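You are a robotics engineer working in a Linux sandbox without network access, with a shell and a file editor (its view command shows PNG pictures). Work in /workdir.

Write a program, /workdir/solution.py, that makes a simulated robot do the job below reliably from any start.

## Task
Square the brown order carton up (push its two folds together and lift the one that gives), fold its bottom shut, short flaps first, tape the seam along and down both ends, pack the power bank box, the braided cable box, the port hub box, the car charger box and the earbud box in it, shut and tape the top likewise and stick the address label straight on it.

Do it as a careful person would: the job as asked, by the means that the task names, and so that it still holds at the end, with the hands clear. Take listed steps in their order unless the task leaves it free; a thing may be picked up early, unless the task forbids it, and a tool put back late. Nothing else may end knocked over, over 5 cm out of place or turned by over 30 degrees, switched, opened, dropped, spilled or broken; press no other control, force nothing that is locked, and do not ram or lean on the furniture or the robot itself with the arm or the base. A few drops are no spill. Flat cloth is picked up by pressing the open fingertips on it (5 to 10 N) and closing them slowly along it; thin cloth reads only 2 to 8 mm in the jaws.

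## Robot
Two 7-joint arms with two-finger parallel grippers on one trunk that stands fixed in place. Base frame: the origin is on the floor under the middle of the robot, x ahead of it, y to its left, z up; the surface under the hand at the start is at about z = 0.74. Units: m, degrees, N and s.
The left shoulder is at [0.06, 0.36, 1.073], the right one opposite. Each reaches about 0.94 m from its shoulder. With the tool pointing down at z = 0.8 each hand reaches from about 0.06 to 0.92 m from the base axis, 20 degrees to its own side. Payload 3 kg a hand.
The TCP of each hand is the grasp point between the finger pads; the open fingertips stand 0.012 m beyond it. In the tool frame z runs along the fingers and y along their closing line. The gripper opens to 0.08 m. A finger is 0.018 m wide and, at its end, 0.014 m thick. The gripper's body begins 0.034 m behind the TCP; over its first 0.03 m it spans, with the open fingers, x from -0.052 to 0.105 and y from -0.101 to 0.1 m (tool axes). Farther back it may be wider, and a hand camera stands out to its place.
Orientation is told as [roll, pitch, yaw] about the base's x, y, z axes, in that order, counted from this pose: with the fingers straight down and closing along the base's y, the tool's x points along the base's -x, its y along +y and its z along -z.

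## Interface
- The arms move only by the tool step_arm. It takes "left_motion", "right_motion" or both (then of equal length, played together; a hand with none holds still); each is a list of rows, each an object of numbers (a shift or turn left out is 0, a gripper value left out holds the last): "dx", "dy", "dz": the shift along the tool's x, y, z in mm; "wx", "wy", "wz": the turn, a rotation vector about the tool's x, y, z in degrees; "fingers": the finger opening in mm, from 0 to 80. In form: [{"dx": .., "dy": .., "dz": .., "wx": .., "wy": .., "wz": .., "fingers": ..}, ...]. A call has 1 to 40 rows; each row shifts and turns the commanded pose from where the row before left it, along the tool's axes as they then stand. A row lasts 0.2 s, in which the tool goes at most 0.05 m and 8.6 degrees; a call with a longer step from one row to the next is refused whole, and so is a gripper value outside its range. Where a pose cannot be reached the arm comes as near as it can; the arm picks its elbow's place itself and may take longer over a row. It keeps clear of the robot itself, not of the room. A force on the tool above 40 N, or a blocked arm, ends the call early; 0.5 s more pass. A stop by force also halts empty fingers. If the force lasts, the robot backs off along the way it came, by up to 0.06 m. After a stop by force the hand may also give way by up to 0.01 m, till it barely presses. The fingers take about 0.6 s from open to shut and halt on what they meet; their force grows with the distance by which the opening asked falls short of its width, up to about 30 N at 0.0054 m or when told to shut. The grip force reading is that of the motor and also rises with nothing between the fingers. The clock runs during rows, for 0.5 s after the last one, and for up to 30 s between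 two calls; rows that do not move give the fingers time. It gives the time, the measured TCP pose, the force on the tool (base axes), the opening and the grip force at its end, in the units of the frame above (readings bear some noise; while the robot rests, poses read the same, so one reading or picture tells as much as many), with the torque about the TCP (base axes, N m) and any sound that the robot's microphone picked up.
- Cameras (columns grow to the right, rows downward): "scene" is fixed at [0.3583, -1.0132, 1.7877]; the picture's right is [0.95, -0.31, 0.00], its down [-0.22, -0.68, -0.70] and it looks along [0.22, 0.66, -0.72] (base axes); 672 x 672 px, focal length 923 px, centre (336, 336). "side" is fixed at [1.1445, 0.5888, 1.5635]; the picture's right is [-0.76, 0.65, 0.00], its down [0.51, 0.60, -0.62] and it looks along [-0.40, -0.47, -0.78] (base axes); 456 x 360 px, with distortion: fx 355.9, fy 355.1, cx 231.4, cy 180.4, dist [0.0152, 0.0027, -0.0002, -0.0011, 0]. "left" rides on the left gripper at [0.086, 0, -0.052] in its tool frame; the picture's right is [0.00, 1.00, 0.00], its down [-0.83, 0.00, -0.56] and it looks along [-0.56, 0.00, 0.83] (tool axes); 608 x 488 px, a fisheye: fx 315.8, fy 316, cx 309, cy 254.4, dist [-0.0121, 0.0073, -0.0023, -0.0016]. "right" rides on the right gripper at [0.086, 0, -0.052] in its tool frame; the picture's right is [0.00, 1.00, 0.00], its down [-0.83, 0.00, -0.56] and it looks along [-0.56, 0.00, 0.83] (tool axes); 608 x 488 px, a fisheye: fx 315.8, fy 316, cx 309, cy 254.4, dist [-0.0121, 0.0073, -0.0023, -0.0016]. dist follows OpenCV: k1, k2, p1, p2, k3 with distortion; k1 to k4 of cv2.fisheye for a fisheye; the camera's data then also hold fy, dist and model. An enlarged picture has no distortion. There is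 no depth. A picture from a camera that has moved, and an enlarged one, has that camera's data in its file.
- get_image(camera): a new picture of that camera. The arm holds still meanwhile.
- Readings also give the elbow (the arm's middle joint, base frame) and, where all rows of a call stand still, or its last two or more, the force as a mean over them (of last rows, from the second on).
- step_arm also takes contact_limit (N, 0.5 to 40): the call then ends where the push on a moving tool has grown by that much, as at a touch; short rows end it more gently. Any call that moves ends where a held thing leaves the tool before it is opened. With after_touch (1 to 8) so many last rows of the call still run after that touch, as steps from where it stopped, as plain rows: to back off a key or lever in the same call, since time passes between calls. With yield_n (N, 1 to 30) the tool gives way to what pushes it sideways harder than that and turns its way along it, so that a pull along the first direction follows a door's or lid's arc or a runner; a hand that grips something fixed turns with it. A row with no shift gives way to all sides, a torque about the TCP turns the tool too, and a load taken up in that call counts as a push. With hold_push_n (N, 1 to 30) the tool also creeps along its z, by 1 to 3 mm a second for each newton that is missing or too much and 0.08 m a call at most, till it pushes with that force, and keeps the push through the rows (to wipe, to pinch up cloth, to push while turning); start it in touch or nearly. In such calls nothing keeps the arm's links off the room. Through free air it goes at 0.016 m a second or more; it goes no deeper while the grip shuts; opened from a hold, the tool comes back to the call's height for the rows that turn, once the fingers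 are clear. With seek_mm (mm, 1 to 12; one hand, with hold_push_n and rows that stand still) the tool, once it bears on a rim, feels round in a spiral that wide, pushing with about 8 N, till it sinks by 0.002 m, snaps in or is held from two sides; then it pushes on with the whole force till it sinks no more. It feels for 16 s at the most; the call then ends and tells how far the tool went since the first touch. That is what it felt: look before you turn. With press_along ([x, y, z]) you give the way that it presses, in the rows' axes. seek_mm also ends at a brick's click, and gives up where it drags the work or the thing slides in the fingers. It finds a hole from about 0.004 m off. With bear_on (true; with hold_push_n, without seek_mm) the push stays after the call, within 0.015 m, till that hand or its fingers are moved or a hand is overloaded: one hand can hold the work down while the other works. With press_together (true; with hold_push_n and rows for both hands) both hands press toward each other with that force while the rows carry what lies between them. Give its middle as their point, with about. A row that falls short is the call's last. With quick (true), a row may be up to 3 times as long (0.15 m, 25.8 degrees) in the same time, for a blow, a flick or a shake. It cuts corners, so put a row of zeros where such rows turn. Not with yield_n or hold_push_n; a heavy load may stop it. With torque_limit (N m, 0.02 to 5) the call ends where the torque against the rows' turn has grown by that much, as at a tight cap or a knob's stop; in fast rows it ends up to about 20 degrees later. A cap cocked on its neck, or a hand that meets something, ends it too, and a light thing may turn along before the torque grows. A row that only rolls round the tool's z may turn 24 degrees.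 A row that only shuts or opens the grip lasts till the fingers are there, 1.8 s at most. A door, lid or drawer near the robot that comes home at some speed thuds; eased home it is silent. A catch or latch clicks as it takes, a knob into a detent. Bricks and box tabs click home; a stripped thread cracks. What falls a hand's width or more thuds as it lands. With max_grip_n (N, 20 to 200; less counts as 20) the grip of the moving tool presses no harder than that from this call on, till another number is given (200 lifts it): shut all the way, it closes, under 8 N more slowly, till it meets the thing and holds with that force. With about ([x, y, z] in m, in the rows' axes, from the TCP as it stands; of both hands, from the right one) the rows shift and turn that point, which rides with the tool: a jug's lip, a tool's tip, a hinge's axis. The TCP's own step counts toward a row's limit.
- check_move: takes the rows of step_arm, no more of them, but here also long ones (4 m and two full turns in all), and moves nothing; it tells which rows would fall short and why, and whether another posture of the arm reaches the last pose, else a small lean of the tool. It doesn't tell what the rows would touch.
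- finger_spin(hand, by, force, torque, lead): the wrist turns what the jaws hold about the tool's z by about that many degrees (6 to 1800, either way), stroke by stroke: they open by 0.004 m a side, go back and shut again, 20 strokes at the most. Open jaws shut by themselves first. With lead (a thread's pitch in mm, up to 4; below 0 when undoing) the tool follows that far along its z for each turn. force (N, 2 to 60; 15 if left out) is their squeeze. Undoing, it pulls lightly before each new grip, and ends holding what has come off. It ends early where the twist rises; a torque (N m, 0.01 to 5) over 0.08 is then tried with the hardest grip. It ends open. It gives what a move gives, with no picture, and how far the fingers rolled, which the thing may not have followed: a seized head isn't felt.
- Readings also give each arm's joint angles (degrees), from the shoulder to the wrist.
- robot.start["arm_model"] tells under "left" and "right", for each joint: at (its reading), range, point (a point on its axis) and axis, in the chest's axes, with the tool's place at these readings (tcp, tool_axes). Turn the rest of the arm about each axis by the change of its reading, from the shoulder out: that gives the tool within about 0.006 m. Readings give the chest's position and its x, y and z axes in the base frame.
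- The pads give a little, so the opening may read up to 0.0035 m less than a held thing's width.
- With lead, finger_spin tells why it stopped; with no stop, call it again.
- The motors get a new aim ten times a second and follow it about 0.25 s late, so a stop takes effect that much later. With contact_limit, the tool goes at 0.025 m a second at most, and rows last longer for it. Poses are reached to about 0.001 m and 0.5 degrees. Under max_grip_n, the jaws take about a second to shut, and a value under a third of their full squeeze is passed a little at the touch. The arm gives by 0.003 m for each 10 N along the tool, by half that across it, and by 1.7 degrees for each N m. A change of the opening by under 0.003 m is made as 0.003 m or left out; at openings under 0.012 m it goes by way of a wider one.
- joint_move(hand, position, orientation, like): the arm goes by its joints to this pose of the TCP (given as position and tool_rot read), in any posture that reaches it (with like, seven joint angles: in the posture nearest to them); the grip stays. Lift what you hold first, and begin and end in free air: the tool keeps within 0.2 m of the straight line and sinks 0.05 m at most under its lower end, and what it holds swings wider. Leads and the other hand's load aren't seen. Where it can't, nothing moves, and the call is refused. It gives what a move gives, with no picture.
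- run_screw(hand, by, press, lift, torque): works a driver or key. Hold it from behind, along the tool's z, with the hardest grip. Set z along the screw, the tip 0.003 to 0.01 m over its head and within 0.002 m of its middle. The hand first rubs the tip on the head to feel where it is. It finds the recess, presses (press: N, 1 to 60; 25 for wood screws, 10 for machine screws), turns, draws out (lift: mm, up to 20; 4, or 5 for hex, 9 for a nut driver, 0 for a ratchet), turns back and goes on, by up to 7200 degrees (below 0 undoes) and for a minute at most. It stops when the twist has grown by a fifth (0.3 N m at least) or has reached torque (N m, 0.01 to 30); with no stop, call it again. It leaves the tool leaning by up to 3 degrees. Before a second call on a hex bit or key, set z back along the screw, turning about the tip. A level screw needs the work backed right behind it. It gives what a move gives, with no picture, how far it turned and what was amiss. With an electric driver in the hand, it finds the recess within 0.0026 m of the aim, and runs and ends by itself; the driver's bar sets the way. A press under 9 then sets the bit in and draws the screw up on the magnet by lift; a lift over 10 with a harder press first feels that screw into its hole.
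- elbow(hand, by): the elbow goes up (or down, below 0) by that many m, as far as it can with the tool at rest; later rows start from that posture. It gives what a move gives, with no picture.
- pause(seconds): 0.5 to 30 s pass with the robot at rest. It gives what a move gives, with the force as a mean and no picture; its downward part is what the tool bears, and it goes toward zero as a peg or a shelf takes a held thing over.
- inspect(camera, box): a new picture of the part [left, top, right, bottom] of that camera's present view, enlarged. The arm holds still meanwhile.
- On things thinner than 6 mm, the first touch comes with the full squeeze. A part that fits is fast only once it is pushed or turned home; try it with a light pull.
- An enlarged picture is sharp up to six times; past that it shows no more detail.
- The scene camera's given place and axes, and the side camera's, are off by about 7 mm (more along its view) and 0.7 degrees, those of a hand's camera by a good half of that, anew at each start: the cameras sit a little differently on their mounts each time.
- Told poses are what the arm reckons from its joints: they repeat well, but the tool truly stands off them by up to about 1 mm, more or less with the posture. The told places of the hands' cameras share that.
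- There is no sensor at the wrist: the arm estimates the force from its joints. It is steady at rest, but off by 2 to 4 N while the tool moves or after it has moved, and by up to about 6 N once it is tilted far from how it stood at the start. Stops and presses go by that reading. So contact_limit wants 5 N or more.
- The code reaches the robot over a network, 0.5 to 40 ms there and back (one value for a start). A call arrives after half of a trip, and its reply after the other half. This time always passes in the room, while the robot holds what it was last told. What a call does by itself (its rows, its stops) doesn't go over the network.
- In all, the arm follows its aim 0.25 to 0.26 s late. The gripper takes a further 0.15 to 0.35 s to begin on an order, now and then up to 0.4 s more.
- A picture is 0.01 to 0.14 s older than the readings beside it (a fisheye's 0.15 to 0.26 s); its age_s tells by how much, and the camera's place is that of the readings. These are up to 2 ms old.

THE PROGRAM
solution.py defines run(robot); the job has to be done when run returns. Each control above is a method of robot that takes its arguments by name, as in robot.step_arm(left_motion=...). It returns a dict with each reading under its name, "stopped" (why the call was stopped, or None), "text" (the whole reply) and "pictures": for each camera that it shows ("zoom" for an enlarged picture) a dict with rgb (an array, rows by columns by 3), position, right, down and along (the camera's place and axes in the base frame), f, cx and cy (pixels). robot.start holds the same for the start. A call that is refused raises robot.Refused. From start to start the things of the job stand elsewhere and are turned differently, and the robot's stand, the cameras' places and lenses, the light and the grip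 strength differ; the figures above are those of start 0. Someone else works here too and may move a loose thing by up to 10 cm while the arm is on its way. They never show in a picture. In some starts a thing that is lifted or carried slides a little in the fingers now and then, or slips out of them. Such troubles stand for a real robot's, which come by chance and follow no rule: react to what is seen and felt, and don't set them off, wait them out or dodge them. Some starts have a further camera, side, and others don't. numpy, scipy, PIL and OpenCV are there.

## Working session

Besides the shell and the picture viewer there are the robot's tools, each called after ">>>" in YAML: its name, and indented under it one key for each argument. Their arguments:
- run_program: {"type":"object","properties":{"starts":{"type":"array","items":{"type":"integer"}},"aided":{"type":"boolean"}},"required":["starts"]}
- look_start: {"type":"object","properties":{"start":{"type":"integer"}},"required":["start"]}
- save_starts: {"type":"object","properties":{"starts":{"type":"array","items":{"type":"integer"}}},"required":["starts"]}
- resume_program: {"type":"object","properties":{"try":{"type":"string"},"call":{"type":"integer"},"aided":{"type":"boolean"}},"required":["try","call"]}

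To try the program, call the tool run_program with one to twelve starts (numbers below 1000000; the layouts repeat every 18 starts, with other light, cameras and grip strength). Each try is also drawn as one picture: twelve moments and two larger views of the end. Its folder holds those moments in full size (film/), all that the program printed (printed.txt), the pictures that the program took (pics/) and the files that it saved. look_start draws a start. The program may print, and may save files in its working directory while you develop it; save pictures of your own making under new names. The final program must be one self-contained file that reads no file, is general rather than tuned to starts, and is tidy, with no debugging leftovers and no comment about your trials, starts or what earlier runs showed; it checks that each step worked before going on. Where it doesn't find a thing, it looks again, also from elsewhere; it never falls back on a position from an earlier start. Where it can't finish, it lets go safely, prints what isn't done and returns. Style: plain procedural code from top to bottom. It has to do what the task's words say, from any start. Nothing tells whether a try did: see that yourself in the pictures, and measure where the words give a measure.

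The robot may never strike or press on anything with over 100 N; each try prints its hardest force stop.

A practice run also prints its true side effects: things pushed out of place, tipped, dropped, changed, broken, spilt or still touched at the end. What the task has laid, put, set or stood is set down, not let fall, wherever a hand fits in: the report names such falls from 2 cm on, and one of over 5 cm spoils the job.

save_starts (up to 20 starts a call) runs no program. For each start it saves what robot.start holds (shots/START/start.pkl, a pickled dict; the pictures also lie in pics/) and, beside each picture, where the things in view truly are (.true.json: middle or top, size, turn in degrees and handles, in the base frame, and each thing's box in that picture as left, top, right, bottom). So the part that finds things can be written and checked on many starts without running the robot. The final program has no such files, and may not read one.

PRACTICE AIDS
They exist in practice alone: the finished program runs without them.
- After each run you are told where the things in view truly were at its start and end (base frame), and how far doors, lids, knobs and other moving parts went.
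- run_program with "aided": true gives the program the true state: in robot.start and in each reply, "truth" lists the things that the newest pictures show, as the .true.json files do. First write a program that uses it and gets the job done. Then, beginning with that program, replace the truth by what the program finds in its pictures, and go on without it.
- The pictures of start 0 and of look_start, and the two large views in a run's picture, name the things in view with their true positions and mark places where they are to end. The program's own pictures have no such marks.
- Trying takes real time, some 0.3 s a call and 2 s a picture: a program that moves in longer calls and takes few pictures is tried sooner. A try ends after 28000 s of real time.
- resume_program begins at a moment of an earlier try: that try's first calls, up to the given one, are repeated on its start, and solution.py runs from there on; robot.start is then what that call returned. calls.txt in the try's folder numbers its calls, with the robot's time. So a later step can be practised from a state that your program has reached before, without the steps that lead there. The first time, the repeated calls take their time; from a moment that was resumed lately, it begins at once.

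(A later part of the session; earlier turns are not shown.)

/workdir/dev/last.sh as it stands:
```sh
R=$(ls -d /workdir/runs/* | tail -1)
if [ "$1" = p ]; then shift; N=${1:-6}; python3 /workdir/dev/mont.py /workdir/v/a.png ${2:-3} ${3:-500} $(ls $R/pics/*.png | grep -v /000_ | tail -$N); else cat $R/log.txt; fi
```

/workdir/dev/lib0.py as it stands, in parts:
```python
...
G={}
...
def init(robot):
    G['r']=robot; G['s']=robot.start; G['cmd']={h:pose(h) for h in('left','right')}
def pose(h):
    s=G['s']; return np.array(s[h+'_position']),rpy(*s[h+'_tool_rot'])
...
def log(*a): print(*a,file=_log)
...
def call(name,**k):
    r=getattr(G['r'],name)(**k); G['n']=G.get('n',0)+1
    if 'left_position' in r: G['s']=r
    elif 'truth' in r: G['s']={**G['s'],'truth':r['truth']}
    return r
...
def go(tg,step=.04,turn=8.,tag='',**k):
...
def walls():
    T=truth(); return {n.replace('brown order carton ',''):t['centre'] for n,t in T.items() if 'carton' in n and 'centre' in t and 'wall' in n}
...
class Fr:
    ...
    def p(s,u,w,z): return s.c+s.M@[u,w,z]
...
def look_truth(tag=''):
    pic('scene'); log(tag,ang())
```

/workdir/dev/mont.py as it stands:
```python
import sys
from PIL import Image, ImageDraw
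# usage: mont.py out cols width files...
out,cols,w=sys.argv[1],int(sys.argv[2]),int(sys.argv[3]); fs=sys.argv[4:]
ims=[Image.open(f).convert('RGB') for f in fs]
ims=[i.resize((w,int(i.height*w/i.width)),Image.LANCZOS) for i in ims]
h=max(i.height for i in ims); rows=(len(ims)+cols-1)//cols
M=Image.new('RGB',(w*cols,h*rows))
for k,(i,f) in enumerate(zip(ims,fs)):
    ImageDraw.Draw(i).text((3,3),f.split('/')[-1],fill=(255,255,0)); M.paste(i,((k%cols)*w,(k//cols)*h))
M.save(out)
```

View /workdir/v/a.png

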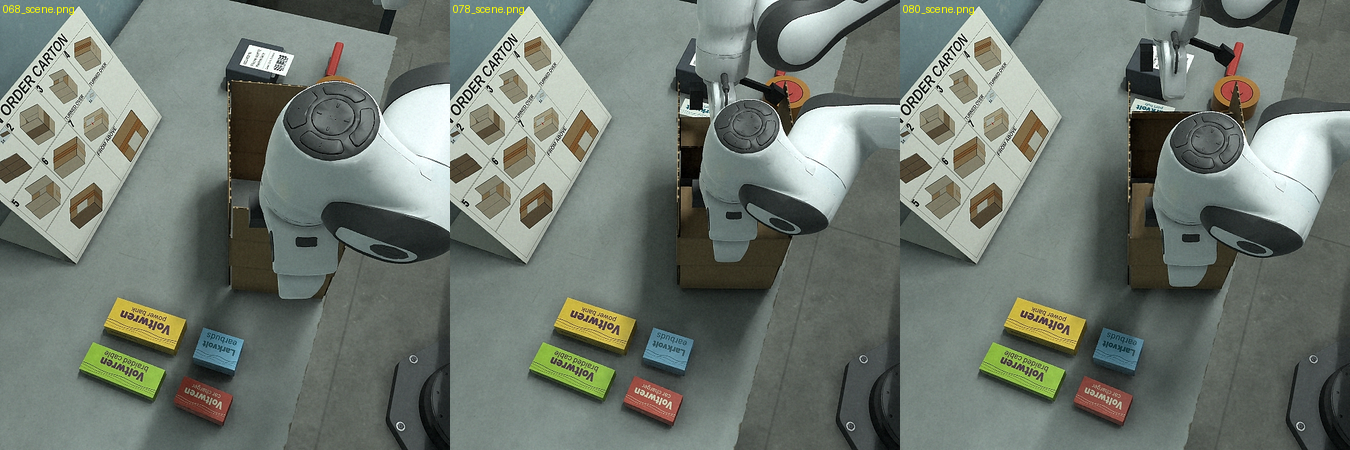

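```bash
cd /workdir; tail -2 runs/023_start11/calls.txt
cat > dev/e1.py <<'EOF'
def run(robot):
    init(robot); G['hands']=[]
    F=Fr((.671,0),70)
    go({h:(pose(h)[0]+[0,0,.08],None) for h in('left','right')})
    def P(s,phi,r,tilt,u=0.02):
        a=np.radians(phi); n=np.array([np.cos(a),np.sin(a)]); t=np.array([-np.sin(a),np.cos(a)])
        c=np.array([.09,.934])+r*t+n*.004
        R=F.R((0,s),(0,s*tilt)); k=np.clip(np.cos(a+np.radians(tilt))*4,-1,1)
        return F.p(-s*u,s*c[0],c[1])+R@[s*0+k*.009,0,-.012],R,70
    def both(xs): return {'left':[P(1,*x) for x in xs],'right':[P(-1,*x) for x in xs]}
    go({'left':(F.p(-.15,.08,1.07),F.R((-1,0)))})
    G['hands']=['left','right']; G['q']=1
    go(both([(-10,.12,0),(-15,.07,0)]))
    G['q']=0
    for x in ((10,.07,0),(20,.07,5),(30,.07,10),(45,.07,15),(60,.065,20),(75,.06,25),(90,.06,28)):
        r=go(both([x]),step=.01,contact_limit=15)
        if r['stopped']: break
    look_truth()
    go(both([(60,.07,20),(30,.07,10),(10,.07,0)]),step=.01); look_truth('REST'); log(walls())
EOF
cat dev/lib0.py dev/e1.py > solution.py
```

```text
59 94.8 s step_arm
60 94.8 s get_image
```

>>> resume_program:
  try: "023_start11"
  call: 60
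  aided: true

```text
start 11: the program ran to its end; ended at 107 s after 10 calls; force stops 1, the hardest at 60 N; side effects: order carton back bottom is still touched; order carton front bottom is still touched; picture: runs/024_start11/film.png
truly, at the start (base frame, m): brown order carton middle [0.73, 0.09, 0.742], turned -90.0 degrees; power bank box middle [0.825, 0.285, 0.758], turned 1.0 degrees; brown order carton inside top [0.685, 0.09, 0.833], turned -90.0 degrees; braided cable box middle [0.83, 0.372, 0.753], turned -1.0 degrees; port hub box middle [0.81, -0.28, 0.754], turned 1.0 degrees; car charger box middle [0.68, 0.372, 0.758], turned -2.0 degrees; earbud box middle [0.685, 0.285, 0.759], turned 2.0 degrees; address label middle [0.815, -0.405, 0.815], turned -90.0 degrees; brown order carton left bottom flap middle [0.638, 0.13, 0.749], turned to 0.0 degrees (shut 90.0, open 0.0); brown order carton back bottom flap middle [0.634, -0.09, 0.752], turned to 0.0 degrees (shut 90.0, open 0.0); brown order carton right bottom flap middle [0.638, -0.13, 0.745], turned to -0.0 degrees (shut 90.0, open 0.0); brown order carton front bottom flap middle [0.634, 0.09, 0.742], turned to 0.0 degrees (shut 90.0, open 0.0); brown order carton back wall middle [0.73, -0.09, 0.752], turned to 178.0 degrees (shut 90.0, open 0.0); brown order carton left wall middle [0.73, 0.13, 0.749], turned to 2.0 degrees (shut 90.0, open 0.0); brown order carton back top flap middle [0.826, -0.09, 0.752], turned to 0.0 degrees (shut 90.0, open 0.0); red tape gun middle [0.646, -0.416, 0.769], turned 92.0 degrees
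truly, at the end (base frame, m): brown order carton middle [0.595, -0.022, 0.881], turned -67.0 degrees; power bank box middle [0.825, 0.285, 0.758], turned 1.0 degrees; brown order carton inside top [0.679, 0.013, 0.926], turned -67.0 degrees; braided cable box middle [0.83, 0.372, 0.753], turned -1.0 degrees; port hub box middle [0.81, -0.28, 0.754], turned 1.0 degrees; car charger box middle [0.68, 0.372, 0.758], turned -2.0 degrees; earbud box middle [0.685, 0.285, 0.759], turned 2.0 degrees; address label middle [0.815, -0.405, 0.815], turned -90.0 degrees; brown order carton back bottom flap middle [0.762, 0.047, 0.978], turned to 2.7 degrees (shut 90.0, open 0.0); brown order carton front bottom flap middle [0.596, -0.022, 0.978], turned to 2.7 degrees (shut 90.0, open 0.0); brown order carton back wall middle [0.764, 0.048, 0.881], turned to 90.1 degrees (shut 90.0, open 0.0); brown order carton right bottom flap middle [0.719, -0.083, 0.964], turned to 37.8 degrees (shut 90.0, open 0.0); brown order carton left bottom flap middle [0.64, 0.108, 0.964], turned to 38.8 degrees (shut 90.0, open 0.0); brown order carton right wall middle [0.73, -0.109, 0.881], turned to 89.9 degrees (shut 90.0, open 0.0); brown order carton left wall middle [0.629, 0.135, 0.881], turned to 89.9 degrees (shut 90.0, open 0.0); brown order carton front top flap middle [0.595, -0.022, 0.785], turned to 0.7 degrees (shut 90.0, open 0.0)
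truly, parts that move: brown order carton left bottom flap turns from 90 (shut) to 0 (open) degrees: 0 at the start, 0 to 80 on the way, 38.8 at the end; brown order carton back bottom flap turns from 90 (shut) to 0 (open) degrees: 0 at the start, -0.3 to 2.7 on the way, 2.7 at the end; brown order carton right bottom flap turns from 90 (shut) to 0 (open) degrees: -0 at the start, -1.5 to 77.6 on the way, 37.8 at the end; brown order carton front bottom flap turns from 90 (shut) to 0 (open) degrees: 0 at the start, -1 to 2.7 on the way, 2.7 at the end; brown order carton back wall turns from 90 (shut) to 0 (open) degrees: 178 at the start, 90.1 to 178 on the way, 90.1 at the end; brown order carton left wall turns from 90 (shut) to 0 (open) degrees: 2 at the start, 2 to 89.9 on the way, 89.9 at the end; brown order carton back top flap turns from 90 (shut) to 0 (open) degrees: 0 at the start, 0 to 0.3 on the way, 0.3 at the end; brown order carton right wall turns from 90 (shut) to 0 (open) degrees: 86.9 at the start, 82.5 to 89.9 on the way, 89.9 at the end
```

```bash
cd /workdir; sh dev/last.sh | cut -c1-200 | tail -n +3;  sh dev/last.sh p 2 2 500
```

```text
#3 [] t=102.2 stop=None bB=0.2 bW=90.4 fB=-1.0 fT=1.7 lB=38.9 lW=89.6 rB=37.8 rW=89.6 C=[0.584, -0.031, 0.881] y-70.0 t90
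    l [0.7789, 0.0596, 1.0152] [0.0, 0.1, -160.0] F [0.4, 1.7, 0.0] w 0.0698 0.1 q [21, 75, 14, 5, -13, 99, -136]
    r [0.5643, -0.0595, 1.0134] [0.3, -0.1, 19.9] F [-1.4, 0.1, 1.1] w 0.0698 0.0 q [8, 10, 23, 114, -4, 55, 14]
#4 [] t=103.0 stop=None bB=0.2 bW=90.4 fB=-1.0 fT=1.7 lB=38.9 lW=89.6 rB=37.8 rW=89.6 C=[0.584, -0.031, 0.881] y-70.0 t90
    l [0.7788, 0.0599, 1.0138] [-0.1, 0.0, -160.0] F [1.0, 1.7, 0.3] w 0.0698 0.0
    r [0.5708, -0.0568, 1.0129] [0.3, -0.1, 19.9] F [-0.2, 0.6, 1.5] w 0.0698 0.0
     ['left hand out of reach, approached as far as the arm can: row 1 (row 1: joint 4 at its end (1 is at the shoulder); short by 0.009 m and 0.0 degrees)']
#5 [] t=104.1 stop=None bB=0.2 bW=91.7 fB=0.0 fT=1.2 lB=38.9 lW=88.3 rB=37.8 rW=88.3 C=[0.588, -0.029, 0.881] y-69.0 t90
    l [0.7734, 0.0566, 1.014] [-0.4, -1.4, -159.9] F [0.5, 1.1, -0.7] w 0.0698 0.1
    r [0.5841, -0.0524, 1.0134] [-0.1, -2.1, 19.9] F [-1.5, 0.4, 1.7] w 0.0698 0.1
     ['left hand out of reach, approached as far as the arm can: row 2 (row 2: joint 4 at its end (1 is at the shoulder); short by 0.01 m and 1.0 degrees)']
#6 [] t=105.2 stop=None bB=2.7 bW=90.1 fB=2.7 fT=0.2 lB=38.9 lW=89.9 rB=37.8 rW=89.9 C=[0.594, -0.025, 0.881] y-70.0 t90
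    l [0.7681, 0.0556, 1.0138] [-0.3, -2.9, -159.7] F [8.1, 3.3, -0.5] w 0.0698 0.4
    r [0.5935, -0.0487, 1.0113] [0.0, -4.7, 20.2] F [-9.9, -2.2, 3.5] w 0.0698 0.2
     ['left hand out of reach, approached as far as the arm can: row 2 (row 2: joint 4 at its end (1 is at the shoulder); short by 0.011 m and 2.0 degrees)']
#7 [] t=106.3 stop=stopped in row 2 (right hand): the force on the tool changed by as much as was asked; the  bB=2.7 bW=90.1 fB=2.7 fT=1.0 lB=38.9 lW=89.9 rB=37.8 rW=89.9 C=[0.594, -0.024, 0.881] y-69
    l [0.768, 0.0577, 1.0135] [-0.3, -3.2, -159.1] F [3.2, 1.8, 0.7] w 0.0698 0.0
    r [0.5938, -0.0488, 1.0108] [0.4, -6.4, 20.5] F [-3.6, -0.3, 0.8] w 0.0698 0.4
 bB=2.7 bW=90.1 fB=2.7 fT=1.0 lB=38.9 lW=89.9 rB=37.8 rW=89.9 C=[0.594, -0.024, 0.881] y-69.0 t90
#9 [] t=107.4 stop=stopped in row 3 (left hand): the force on the tool passed its limit at 60 N (the readings bB=2.7 bW=90.1 fB=2.7 fT=0.8 lB=38.8 lW=89.9 rB=37.8 rW=89.9 C=[0.594, -0.023, 0.881] y-68
    l [0.7676, 0.0617, 1.0128] [-0.1, -4.8, -157.6] F [4.9, 0.9, 1.5] w 0.0702 0.9
    r [0.5944, -0.0473, 1.0088] [0.9, -8.4, 21.9] F [-5.2, -3.5, 3.8] w 0.0698 0.2
     ['stops so far: 1, the hardest at 60 N']
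REST bB=2.7 bW=90.1 fB=2.7 fT=0.8 lB=38.8 lW=89.9 rB=37.8 rW=89.9 C=[0.594, -0.023, 0.881] y-68.0 t90
{'back wall': [0.764, 0.048, 0.881], 'right wall': [0.73, -0.109, 0.881], 'left wall': [0.629, 0.134, 0.881]}
```

View /workdir/v/a.png

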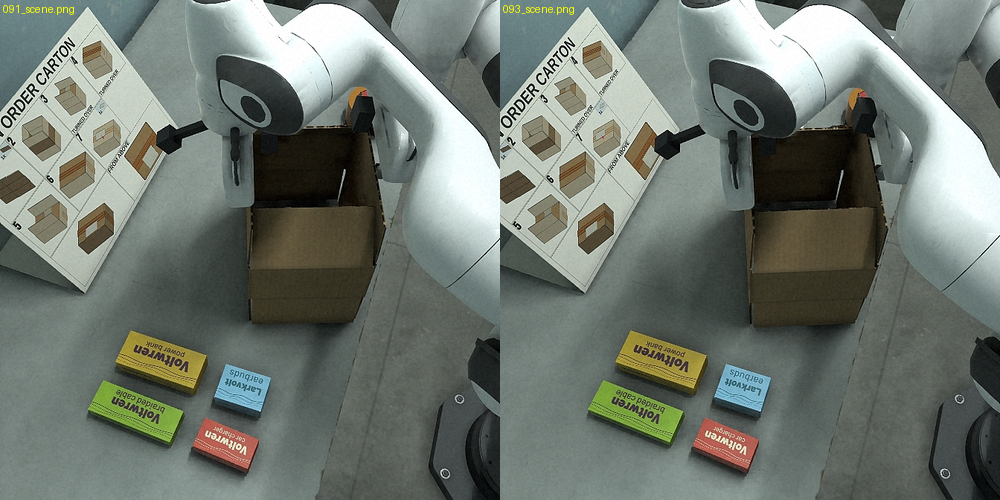

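```bash
cd /workdir; 
cat > dev/e1.py <<'EOF'
def run(robot):
    init(robot); G['hands']=['left','right']
    F=Fr((.671,0),70)
    def P(s,phi,r,tilt=15):
        a=np.radians(phi); n=np.array([np.cos(a),np.sin(a)]); t=np.array([-np.sin(a),np.cos(a)])
        c=np.array([.13,.93])+r*t+n*.004
        R=F.R((0,-1),(s*tilt,0)); k=np.clip(np.cos(a+np.radians(tilt))*4,-1,1)
        return F.p(s*c[0],.02,c[1])+R@[0,0,-.012]+s*k*.014*(R[:,1]*np.sign(R[:,1]@F.u)),R
    def both(xs,ys): return {'left':[P(-1,*x) for x in xs],'right':[P(1,*x) for x in ys]}
    go(both([(50,.06,25)],[(50,.06,15)]),step=.01)
    for x in ((70,.06,10),(90,.06,5),(105,.055,0),(120,.05,0),(135,.05,0)):
        r=go(both([(50,.06,25)],[x]),step=.01,contact_limit=20)
    look_truth()
    go({'right':[P(1,90,.05,0),P(1,50,.06,25)]},step=.01); look_truth('REST'); log(walls())
EOF
cat dev/lib0.py dev/e1.py > solution.py
```

```text
(no output)
```

>>> resume_program:
  try: "023_start11"
  call: 60
  aided: true

```text
start 11: the program ran to its end; ended at 105 s after 9 calls; force stops 0; side effects: order carton left bottom is still touched; picture: runs/025_start11/film.png
truly, at the start (base frame, m): brown order carton middle [0.73, 0.09, 0.742], turned -90.0 degrees; power bank box middle [0.825, 0.285, 0.758], turned 1.0 degrees; brown order carton inside top [0.685, 0.09, 0.833], turned -90.0 degrees; braided cable box middle [0.83, 0.372, 0.753], turned -1.0 degrees; port hub box middle [0.81, -0.28, 0.754], turned 1.0 degrees; car charger box middle [0.68, 0.372, 0.758], turned -2.0 degrees; earbud box middle [0.685, 0.285, 0.759], turned 2.0 degrees; address label middle [0.815, -0.405, 0.815], turned -90.0 degrees; brown order carton left bottom flap middle [0.638, 0.13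, 0.749], turned to 0.0 degrees (shut 90.0, open 0.0); brown order carton back bottom flap middle [0.634, -0.09, 0.752], turned to 0.0 degrees (shut 90.0, open 0.0); brown order carton right bottom flap middle [0.638, -0.13, 0.745], turned to -0.0 degrees (shut 90.0, open 0.0); brown order carton front bottom flap middle [0.634, 0.09, 0.742], turned to 0.0 degrees (shut 90.0, open 0.0); brown order carton back wall middle [0.73, -0.09, 0.752], turned to 178.0 degrees (shut 90.0, open 0.0); brown order carton left wall middle [0.73, 0.13, 0.749], turned to 2.0 degrees (shut 90.0, open 0.0); brown order carton back top flap middle [0.826, -0.09, 0.752], turned to 0.0 degrees (shut 90.0, open 0.0); red tape gun middle [0.646, -0.416, 0.769], turned 92.0 degrees
truly, at the end (base frame, m): brown order carton middle [0.581, -0.027, 0.881], turned -70.0 degrees; power bank box middle [0.825, 0.285, 0.758], turned 1.0 degrees; brown order carton inside top [0.668, 0.004, 0.926], turned -70.0 degrees; braided cable box middle [0.83, 0.372, 0.753], turned -1.0 degrees; port hub box middle [0.81, -0.28, 0.754], turned 1.0 degrees; car charger box middle [0.68, 0.372, 0.758], turned -2.0 degrees; earbud box middle [0.685, 0.285, 0.759], turned 2.0 degrees; address label middle [0.815, -0.405, 0.815], turned -90.0 degrees; brown order carton left bottom flap middle [0.635, 0.093, 0.959], turned to 47.3 degrees (shut 90.0, open 0.0); brown order carton right bottom flap middle [0.7, -0.082, 0.943], turned to 71.7 degrees (shut 90.0, open 0.0); brown order carton right wall middle [0.713, -0.123, 0.881], turned to 87.8 degrees (shut 90.0, open 0.0); brown order carton left wall middle [0.625, 0.125, 0.881], turned to 87.8 degrees (shut 90.0, open 0.0); brown order carton back bottom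 flap middle [0.756, 0.029, 0.978], turned to 0.2 degrees (shut 90.0, open 0.0); brown order carton front bottom flap middle [0.581, -0.027, 0.978], turned to -0.9 degrees (shut 90.0, open 0.0); brown order carton back wall middle [0.757, 0.029, 0.881], turned to 92.2 degrees (shut 90.0, open 0.0); brown order carton right top flap middle [0.713, -0.123, 0.789], turned to 0.5 degrees (shut 90.0, open 0.0)
truly, parts that move: brown order carton left bottom flap turns from 90 (shut) to 0 (open) degrees: 0 at the start, 0 to 55.4 on the way, 47.3 at the end; brown order carton back bottom flap turns from 90 (shut) to 0 (open) degrees: 0 at the start, 0 to 0.2 on the way, 0.2 at the end; brown order carton right bottom flap turns from 90 (shut) to 0 (open) degrees: -0 at the start, -0 to 138 on the way, 71.7 at the end; brown order carton front bottom flap turns from 90 (shut) to 0 (open) degrees: 0 at the start, -1 to 0 on the way, -0.9 at the end; brown order carton back wall turns from 90 (shut) to 0 (open) degrees: 178 at the start, 90.4 to 178 on the way, 92.2 at the end; brown order carton left wall turns from 90 (shut) to 0 (open) degrees: 2 at the start, 2 to 89.6 on the way, 87.8 at the end; brown order carton back top flap turns from 90 (shut) to 0 (open) degrees: 0 at the start, 0 to 0.8 on the way, 0.8 at the end; brown order carton right wall turns from 90 (shut) to 0 (open) degrees: 89.6 at the start, 87.8 to 89.6 on the way, 87.8 at the end
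```

```bash
cd /workdir; sh dev/last.sh | cut -c1-200 ;  sh dev/last.sh p 2 2 500
```

```text
#1 [] t=96.2 stop=None bB=0.2 bW=90.5 fB=-1.0 lB=47.3 lT=-1.2 lW=89.5 rB=46.9 rW=89.5 C=[0.584, -0.029, 0.881] y-70.0 t90
    l [0.6541, 0.106, 0.9775] [-24.8, -0.1, 20.1] F [-0.8, 2.7, 1.8] w 0.0 18.8
    r [0.7255, -0.0894, 0.98] [15.2, -0.1, 19.8] F [-1.3, -0.8, 2.2] w 0.0 18.0
#2 [] t=97.6 stop=None bB=0.2 bW=90.6 fB=-0.9 lB=49.3 lW=89.4 rB=65.4 rT=0.5 rW=89.4 C=[0.582, -0.026, 0.881] y-70.0 t90
    l [0.6537, 0.1063, 0.9772] [-24.8, -0.1, 20.1] F [-1.4, 3.7, 1.1] w 0.0 18.9
    r [0.7201, -0.0744, 0.9649] [10.2, -0.1, 19.7] F [0.0, -0.9, 4.3] w 0.0 17.8
#3 [] t=99.2 stop=None bB=0.2 bW=90.7 fB=-0.9 lB=55.2 lT=-1.2 lW=89.3 rB=83.1 rT=0.5 rW=89.3 C=[0.578, -0.015, 0.881] y-70.0 t90
    l [0.6538, 0.1063, 0.9774] [-24.8, -0.1, 20.1] F [-0.7, 3.3, 1.1] w 0.0 18.6
    r [0.7137, -0.0559, 0.948] [5.1, -0.2, 19.6] F [-0.8, -3.7, 4.0] w 0.0 17.9
#4 [] t=100.4 stop=None bB=0.2 bT=0.8 bW=90.7 fB=-0.9 lB=55.2 lW=89.3 rB=99.6 rT=0.5 rW=89.3 C=[0.578, -0.015, 0.881] y-70.0 t90
    l [0.6539, 0.1069, 0.9774] [-25.1, -0.1, 20.2] F [0.1, 4.7, 1.2] w 0.0 18.5
    r [0.7132, -0.0535, 0.9355] [0.4, -0.1, 19.7] F [2.1, -4.9, 7.0] w 0.0 18.4
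#5 [] t=101.4 stop=None bB=0.2 bT=0.7 bW=90.7 fB=-0.9 lB=55.4 lW=89.3 rB=118.6 rT=0.5 rW=89.3 C=[0.578, -0.015, 0.881] y-70.0 t90
    l [0.6537, 0.1057, 0.9777] [-24.8, -0.1, 20.1] F [-0.1, 3.1, 2.3] w 0.0 18.9
    r [0.714, -0.0567, 0.9235] [0.1, -0.1, 19.9] F [-2.9, 1.8, 5.5] w 0.0 18.1
#6 [] t=102.5 stop=None bB=0.2 bT=0.8 bW=90.7 fB=-0.9 lB=55.3 lW=89.3 rB=138.0 rT=0.5 rW=89.3 C=[0.578, -0.015, 0.881] y-70.0 t90
    l [0.6538, 0.1058, 0.9777] [-24.8, -0.1, 20.1] F [0.6, 2.8, 2.5] w 0.0 18.8
    r [0.7169, -0.0639, 0.9131] [0.1, -0.1, 20.0] F [-2.9, 0.8, 7.9] w 0.0 18.3
 bB=0.2 bT=0.8 bW=90.7 fB=-0.9 lB=55.3 lW=89.3 rB=138.0 rT=0.5 rW=89.3 C=[0.578, -0.015, 0.881] y-70.0 t90
#8 [] t=104.7 stop=None bB=0.2 bW=92.2 fB=-0.9 lB=47.3 lW=87.8 rB=71.7 rT=0.5 rW=87.8 C=[0.581, -0.027, 0.881] y-70.0 t90
    l [0.6541, 0.1053, 0.9777] [-24.8, -0.1, 20.1] F [-0.9, 3.1, 1.0] w 0.0 19.0
    r [0.726, -0.0915, 0.9765] [25.3, -0.2, 19.7] F [-3.2, -1.0, 0.2] w 0.0 18.3
REST bB=0.2 bW=92.2 fB=-0.9 lB=47.3 lW=87.8 rB=71.7 rT=0.5 rW=87.8 C=[0.581, -0.027, 0.881] y-70.0 t90
{'right wall': [0.713, -0.123, 0.881], 'left wall': [0.625, 0.125, 0.881], 'back wall': [0.757, 0.029, 0.881]}
```

```bash
cd /workdir; 
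cat > dev/e1.py <<'EOF'
def run(robot):
    init(robot); G['hands']=[]
    F=Fr((.671,0),70)
    def P(s,phi,r,tilt=15):
        a=np.radians(phi); n=np.array([np.cos(a),np.sin(a)]); t=np.array([-np.sin(a),np.cos(a)])
        c=np.array([.13,.93])+r*t+n*.004
        R=F.R((0,-1),(s*tilt,0)); k=np.clip(np.cos(a+np.radians(tilt))*4,-1,1)
        return F.p(s*c[0],.02,c[1])+R@[0,0,-.012]+s*k*.014*(R[:,1]*np.sign(R[:,1]@F.u)),R
    def both(xs,ys): return {'left':[P(-1,*x) for x in xs],'right':[P(1,*x) for x in ys]}
    L=(50,.06,25)
    go(both([L],[L]),step=.01)
    for top,t in ((95,0),(95,0),(95,30),(95,90),(135,0),(135,30),(160,0)):
        go({'right':[P(1,70,.06,10),P(1,90,.055,5),P(1,top,.05,0)]},step=.01)
        while t>0: call('pause',seconds=30); t-=30
        look_truth('HOLD')
        go({'right':[P(1,90,.055,5),P(1,30,.06,25)]},step=.01); look_truth('REST')
        call('pause',seconds=10); look_truth('REST10')
EOF
cat dev/lib0.py dev/e1.py > solution.py
```

```text
(no output)
```

>>> resume_program:
  try: "023_start11"
  call: 60
  aided: true

```text
start 11: the program ran to its end; ended at 358 s after 48 calls; force stops 0; side effects: order carton left bottom is still touched; picture: runs/026_start11/film.png
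truly, at the start (base frame, m): brown order carton middle [0.73, 0.09, 0.742], turned -90.0 degrees; power bank box middle [0.825, 0.285, 0.758], turned 1.0 degrees; brown order carton inside top [0.685, 0.09, 0.833], turned -90.0 degrees; braided cable box middle [0.83, 0.372, 0.753], turned -1.0 degrees; port hub box middle [0.81, -0.28, 0.754], turned 1.0 degrees; car charger box middle [0.68, 0.372, 0.758], turned -2.0 degrees; earbud box middle [0.685, 0.285, 0.759], turned 2.0 degrees; address label middle [0.815, -0.405, 0.815], turned -90.0 degrees; brown order carton left bottom flap middle [0.638, 0.13, 0.749], turned to 0.0 degrees (shut 90.0, open 0.0); brown order carton back bottom flap middle [0.634, -0.09, 0.752], turned to 0.0 degrees (shut 90.0, open 0.0); brown order carton right bottom flap middle [0.638, -0.13, 0.745], turned to -0.0 degrees (shut 90.0, open 0.0); brown order carton front bottom flap middle [0.634, 0.09, 0.742], turned to 0.0 degrees (shut 90.0, open 0.0); brown order carton back wall middle [0.73, -0.09, 0.752], turned to 178.0 degrees (shut 90.0, open 0.0); brown order carton left wall middle [0.73, 0.13, 0.749], turned to 2.0 degrees (shut 90.0, open 0.0); brown order carton back top flap middle [0.826, -0.09, 0.752], turned to 0.0 degrees (shut 90.0, open 0.0); red tape gun middle [0.646, -0.416, 0.769], turned 92.0 degrees
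truly, at the end (base frame, m): brown order carton middle [0.582, -0.032, 0.881], turned -72.0 degrees; power bank box middle [0.825, 0.285, 0.758], turned 1.0 degrees; brown order carton inside top [0.67, -0.004, 0.926], turned -72.0 degrees; braided cable box middle [0.83, 0.372, 0.753], turned -1.0 degrees; port hub box middle [0.81, -0.28, 0.754], turned 1.0 degrees; car charger box middle [0.68, 0.372, 0.758], turned -2.0 degrees; earbud box middle [0.685, 0.285, 0.759], turned 2.0 degrees; address label middle [0.815, -0.405, 0.815], turned -90.0 degrees; brown order carton left bottom flap middle [0.639, 0.089, 0.963], turned to 41.2 degrees (shut 90.0, open 0.0); brown order carton right bottom flap middle [0.699, -0.089, 0.934], turned to 83.2 degrees (shut 90.0, open 0.0); brown order carton left wall middle [0.631, 0.118, 0.881], turned to 87.8 degrees (shut 90.0, open 0.0); brown order carton right wall middle [0.711, -0.133, 0.881], turned to 87.8 degrees (shut 90.0, open 0.0); brown order carton back bottom flap middle [0.759, 0.018, 0.978], turned to -0.0 degrees (shut 90.0, open 0.0); brown order carton front bottom flap middle [0.582, -0.032, 0.978], turned to -0.7 degrees (shut 90.0, open 0.0); brown order carton back wall middle [0.759, 0.018, 0.881], turned to 92.2 degrees (shut 90.0, open 0.0); brown order carton left top flap middle [0.63, 0.119, 0.789], turned to -0.9 degrees (shut 90.0, open 0.0)
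truly, parts that move: brown order carton left bottom flap turns from 90 (shut) to 0 (open) degrees: 0 at the start, 0 to 57.1 on the way, 41.2 at the end; brown order carton back bottom flap turns from 90 (shut) to 0 (open) degrees: 0 at the start, 0 to 0.2 on the way, -0 at the end; brown order carton right bottom flap turns from 90 (shut) to 0 (open) degrees: -0 at the start, -0 to 150.8 on the way, 83.2 at the end; brown order carton front bottom flap turns from 90 (shut) to 0 (open) degrees: 0 at the start, -1 to 0 on the way, -0.7 at the end; brown order carton back wall turns from 90 (shut) to 0 (open) degrees: 178 at the start, 90.4 to 178 on the way, 92.2 at the end; brown order carton left wall turns from 90 (shut) to 0 (open) degrees: 2 at the start, 2 to 89.6 on the way, 87.8 at the end; brown order carton back top flap turns from 90 (shut) to 0 (open) degrees: 0 at the start, 0 to 1.4 on the way, 1.2 at the end; brown order carton right wall turns from 90 (shut) to 0 (open) degrees: 89.6 at the start, 87.5 to 89.6 on the way, 87.8 at the end
```

```bash
cd /workdir; sh dev/last.sh | cut -c1-130 | grep -v '^#'
```

```text
HOLD bB=0.2 bW=90.5 fB=-0.9 lB=52.3 lW=89.5 rB=87.8 rT=0.5 rW=89.5 C=[0.581, -0.021, 0.881] y-70.0 t90
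REST bB=0.2 bW=90.6 fB=-0.9 lB=52.2 lT=-1.2 lW=89.4 rB=43.2 rW=89.4 C=[0.58, -0.021, 0.881] y-70.0 t90
REST10 bB=0.2 bW=90.6 fB=-0.9 lB=52.1 lT=-1.2 lW=89.4 rB=43.2 rW=89.4 C=[0.58, -0.021, 0.881] y-70.0 t90
HOLD bB=0.2 bW=90.8 fB=-0.9 lB=54.6 lT=-1.2 lW=89.2 rB=86.4 rT=0.5 rW=89.2 C=[0.578, -0.015, 0.881] y-70.0 t90
REST bB=0.2 bW=91.1 fB=-0.9 lB=54.6 lT=-1.2 lW=88.9 rB=45.0 rT=0.5 rW=88.9 C=[0.578, -0.015, 0.881] y-70.0 t90
REST10 bB=0.2 bW=91.1 fB=-0.9 lB=54.6 lT=-1.2 lW=88.9 rB=45.0 rT=0.5 rW=88.9 C=[0.578, -0.015, 0.881] y-70.0 t90
HOLD bB=0.2 bW=91.1 fB=-0.9 lB=56.3 lT=-1.2 lW=88.9 rB=86.7 rT=0.5 rW=88.9 C=[0.577, -0.011, 0.881] y-70.0 t90
REST bB=0.2 bW=91.3 fB=-0.9 lB=56.2 lT=-1.1 lW=88.7 rB=50.8 rT=0.5 rW=88.7 C=[0.577, -0.011, 0.881] y-70.0 t90
REST10 bB=0.2 bW=91.3 fB=-0.9 lB=56.2 lT=-1.1 lW=88.7 rB=50.8 rT=0.5 rW=88.7 C=[0.577, -0.011, 0.881] y-70.0 t90
HOLD bB=0.2 bW=91.6 fB=-0.8 lB=56.6 lT=-1.0 lW=88.4 rB=86.5 rT=0.4 rW=88.4 C=[0.576, -0.01, 0.881] y-70.0 t90
REST bB=0.2 bW=91.6 fB=-0.8 lB=56.6 lT=-1.0 lW=88.4 rB=50.8 rT=0.4 rW=88.4 C=[0.576, -0.01, 0.881] y-70.0 t90
REST10 bB=0.2 bW=91.6 fB=-0.8 lB=56.6 lT=-1.0 lW=88.4 rB=50.8 rT=0.4 rW=88.4 C=[0.576, -0.01, 0.881] y-70.0 t90
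HOLD bB=0.2 bT=1.4 bW=92.0 fB=-0.8 lB=57.1 lW=88.0 rB=142.4 rT=0.4 rW=88.0 C=[0.576, -0.008, 0.881] y-70.0 t90
REST bB=0.2 bW=92.2 fB=-0.8 lB=54.2 lT=-1.0 lW=87.8 rB=73.1 rT=0.4 rW=87.8 C=[0.577, -0.014, 0.881] y-70.0 t90
REST10 bB=0.2 bW=92.2 fB=-0.8 lB=54.2 lT=-1.0 lW=87.8 rB=73.1 rT=0.4 rW=87.8 C=[0.577, -0.014, 0.881] y-70.0 t90
HOLD bB=0.0 bT=1.2 bW=92.2 fB=-0.8 lB=53.7 lW=87.8 rB=135.2 rT=0.4 rW=87.8 C=[0.578, -0.014, 0.881] y-70.0 t90
REST bB=0.0 bW=92.2 fB=-0.7 lB=51.2 lT=-1.0 lW=87.8 rB=80.5 rW=87.8 C=[0.578, -0.019, 0.881] y-71.0 t90
REST10 bB=0.0 bW=92.2 fB=-0.7 lB=51.2 lT=-1.0 lW=87.8 rB=80.5 rW=87.8 C=[0.578, -0.019, 0.881] y-71.0 t90
HOLD bB=-0.0 bW=92.5 fB=-0.7 lB=46.3 lW=87.5 rB=150.8 rT=0.4 rW=87.5 C=[0.582, -0.025, 0.881] y-71.0 t90
REST bB=-0.0 bW=92.2 fB=-0.7 lB=41.2 lT=-1.0 lW=87.8 rB=83.2 rW=87.8 C=[0.582, -0.032, 0.881] y-72.0 t90
REST10 bB=-0.0 bW=92.2 fB=-0.7 lB=41.2 lT=-0.9 lW=87.8 rB=83.2 rW=87.8 C=[0.582, -0.032, 0.881] y-72.0 t90
```

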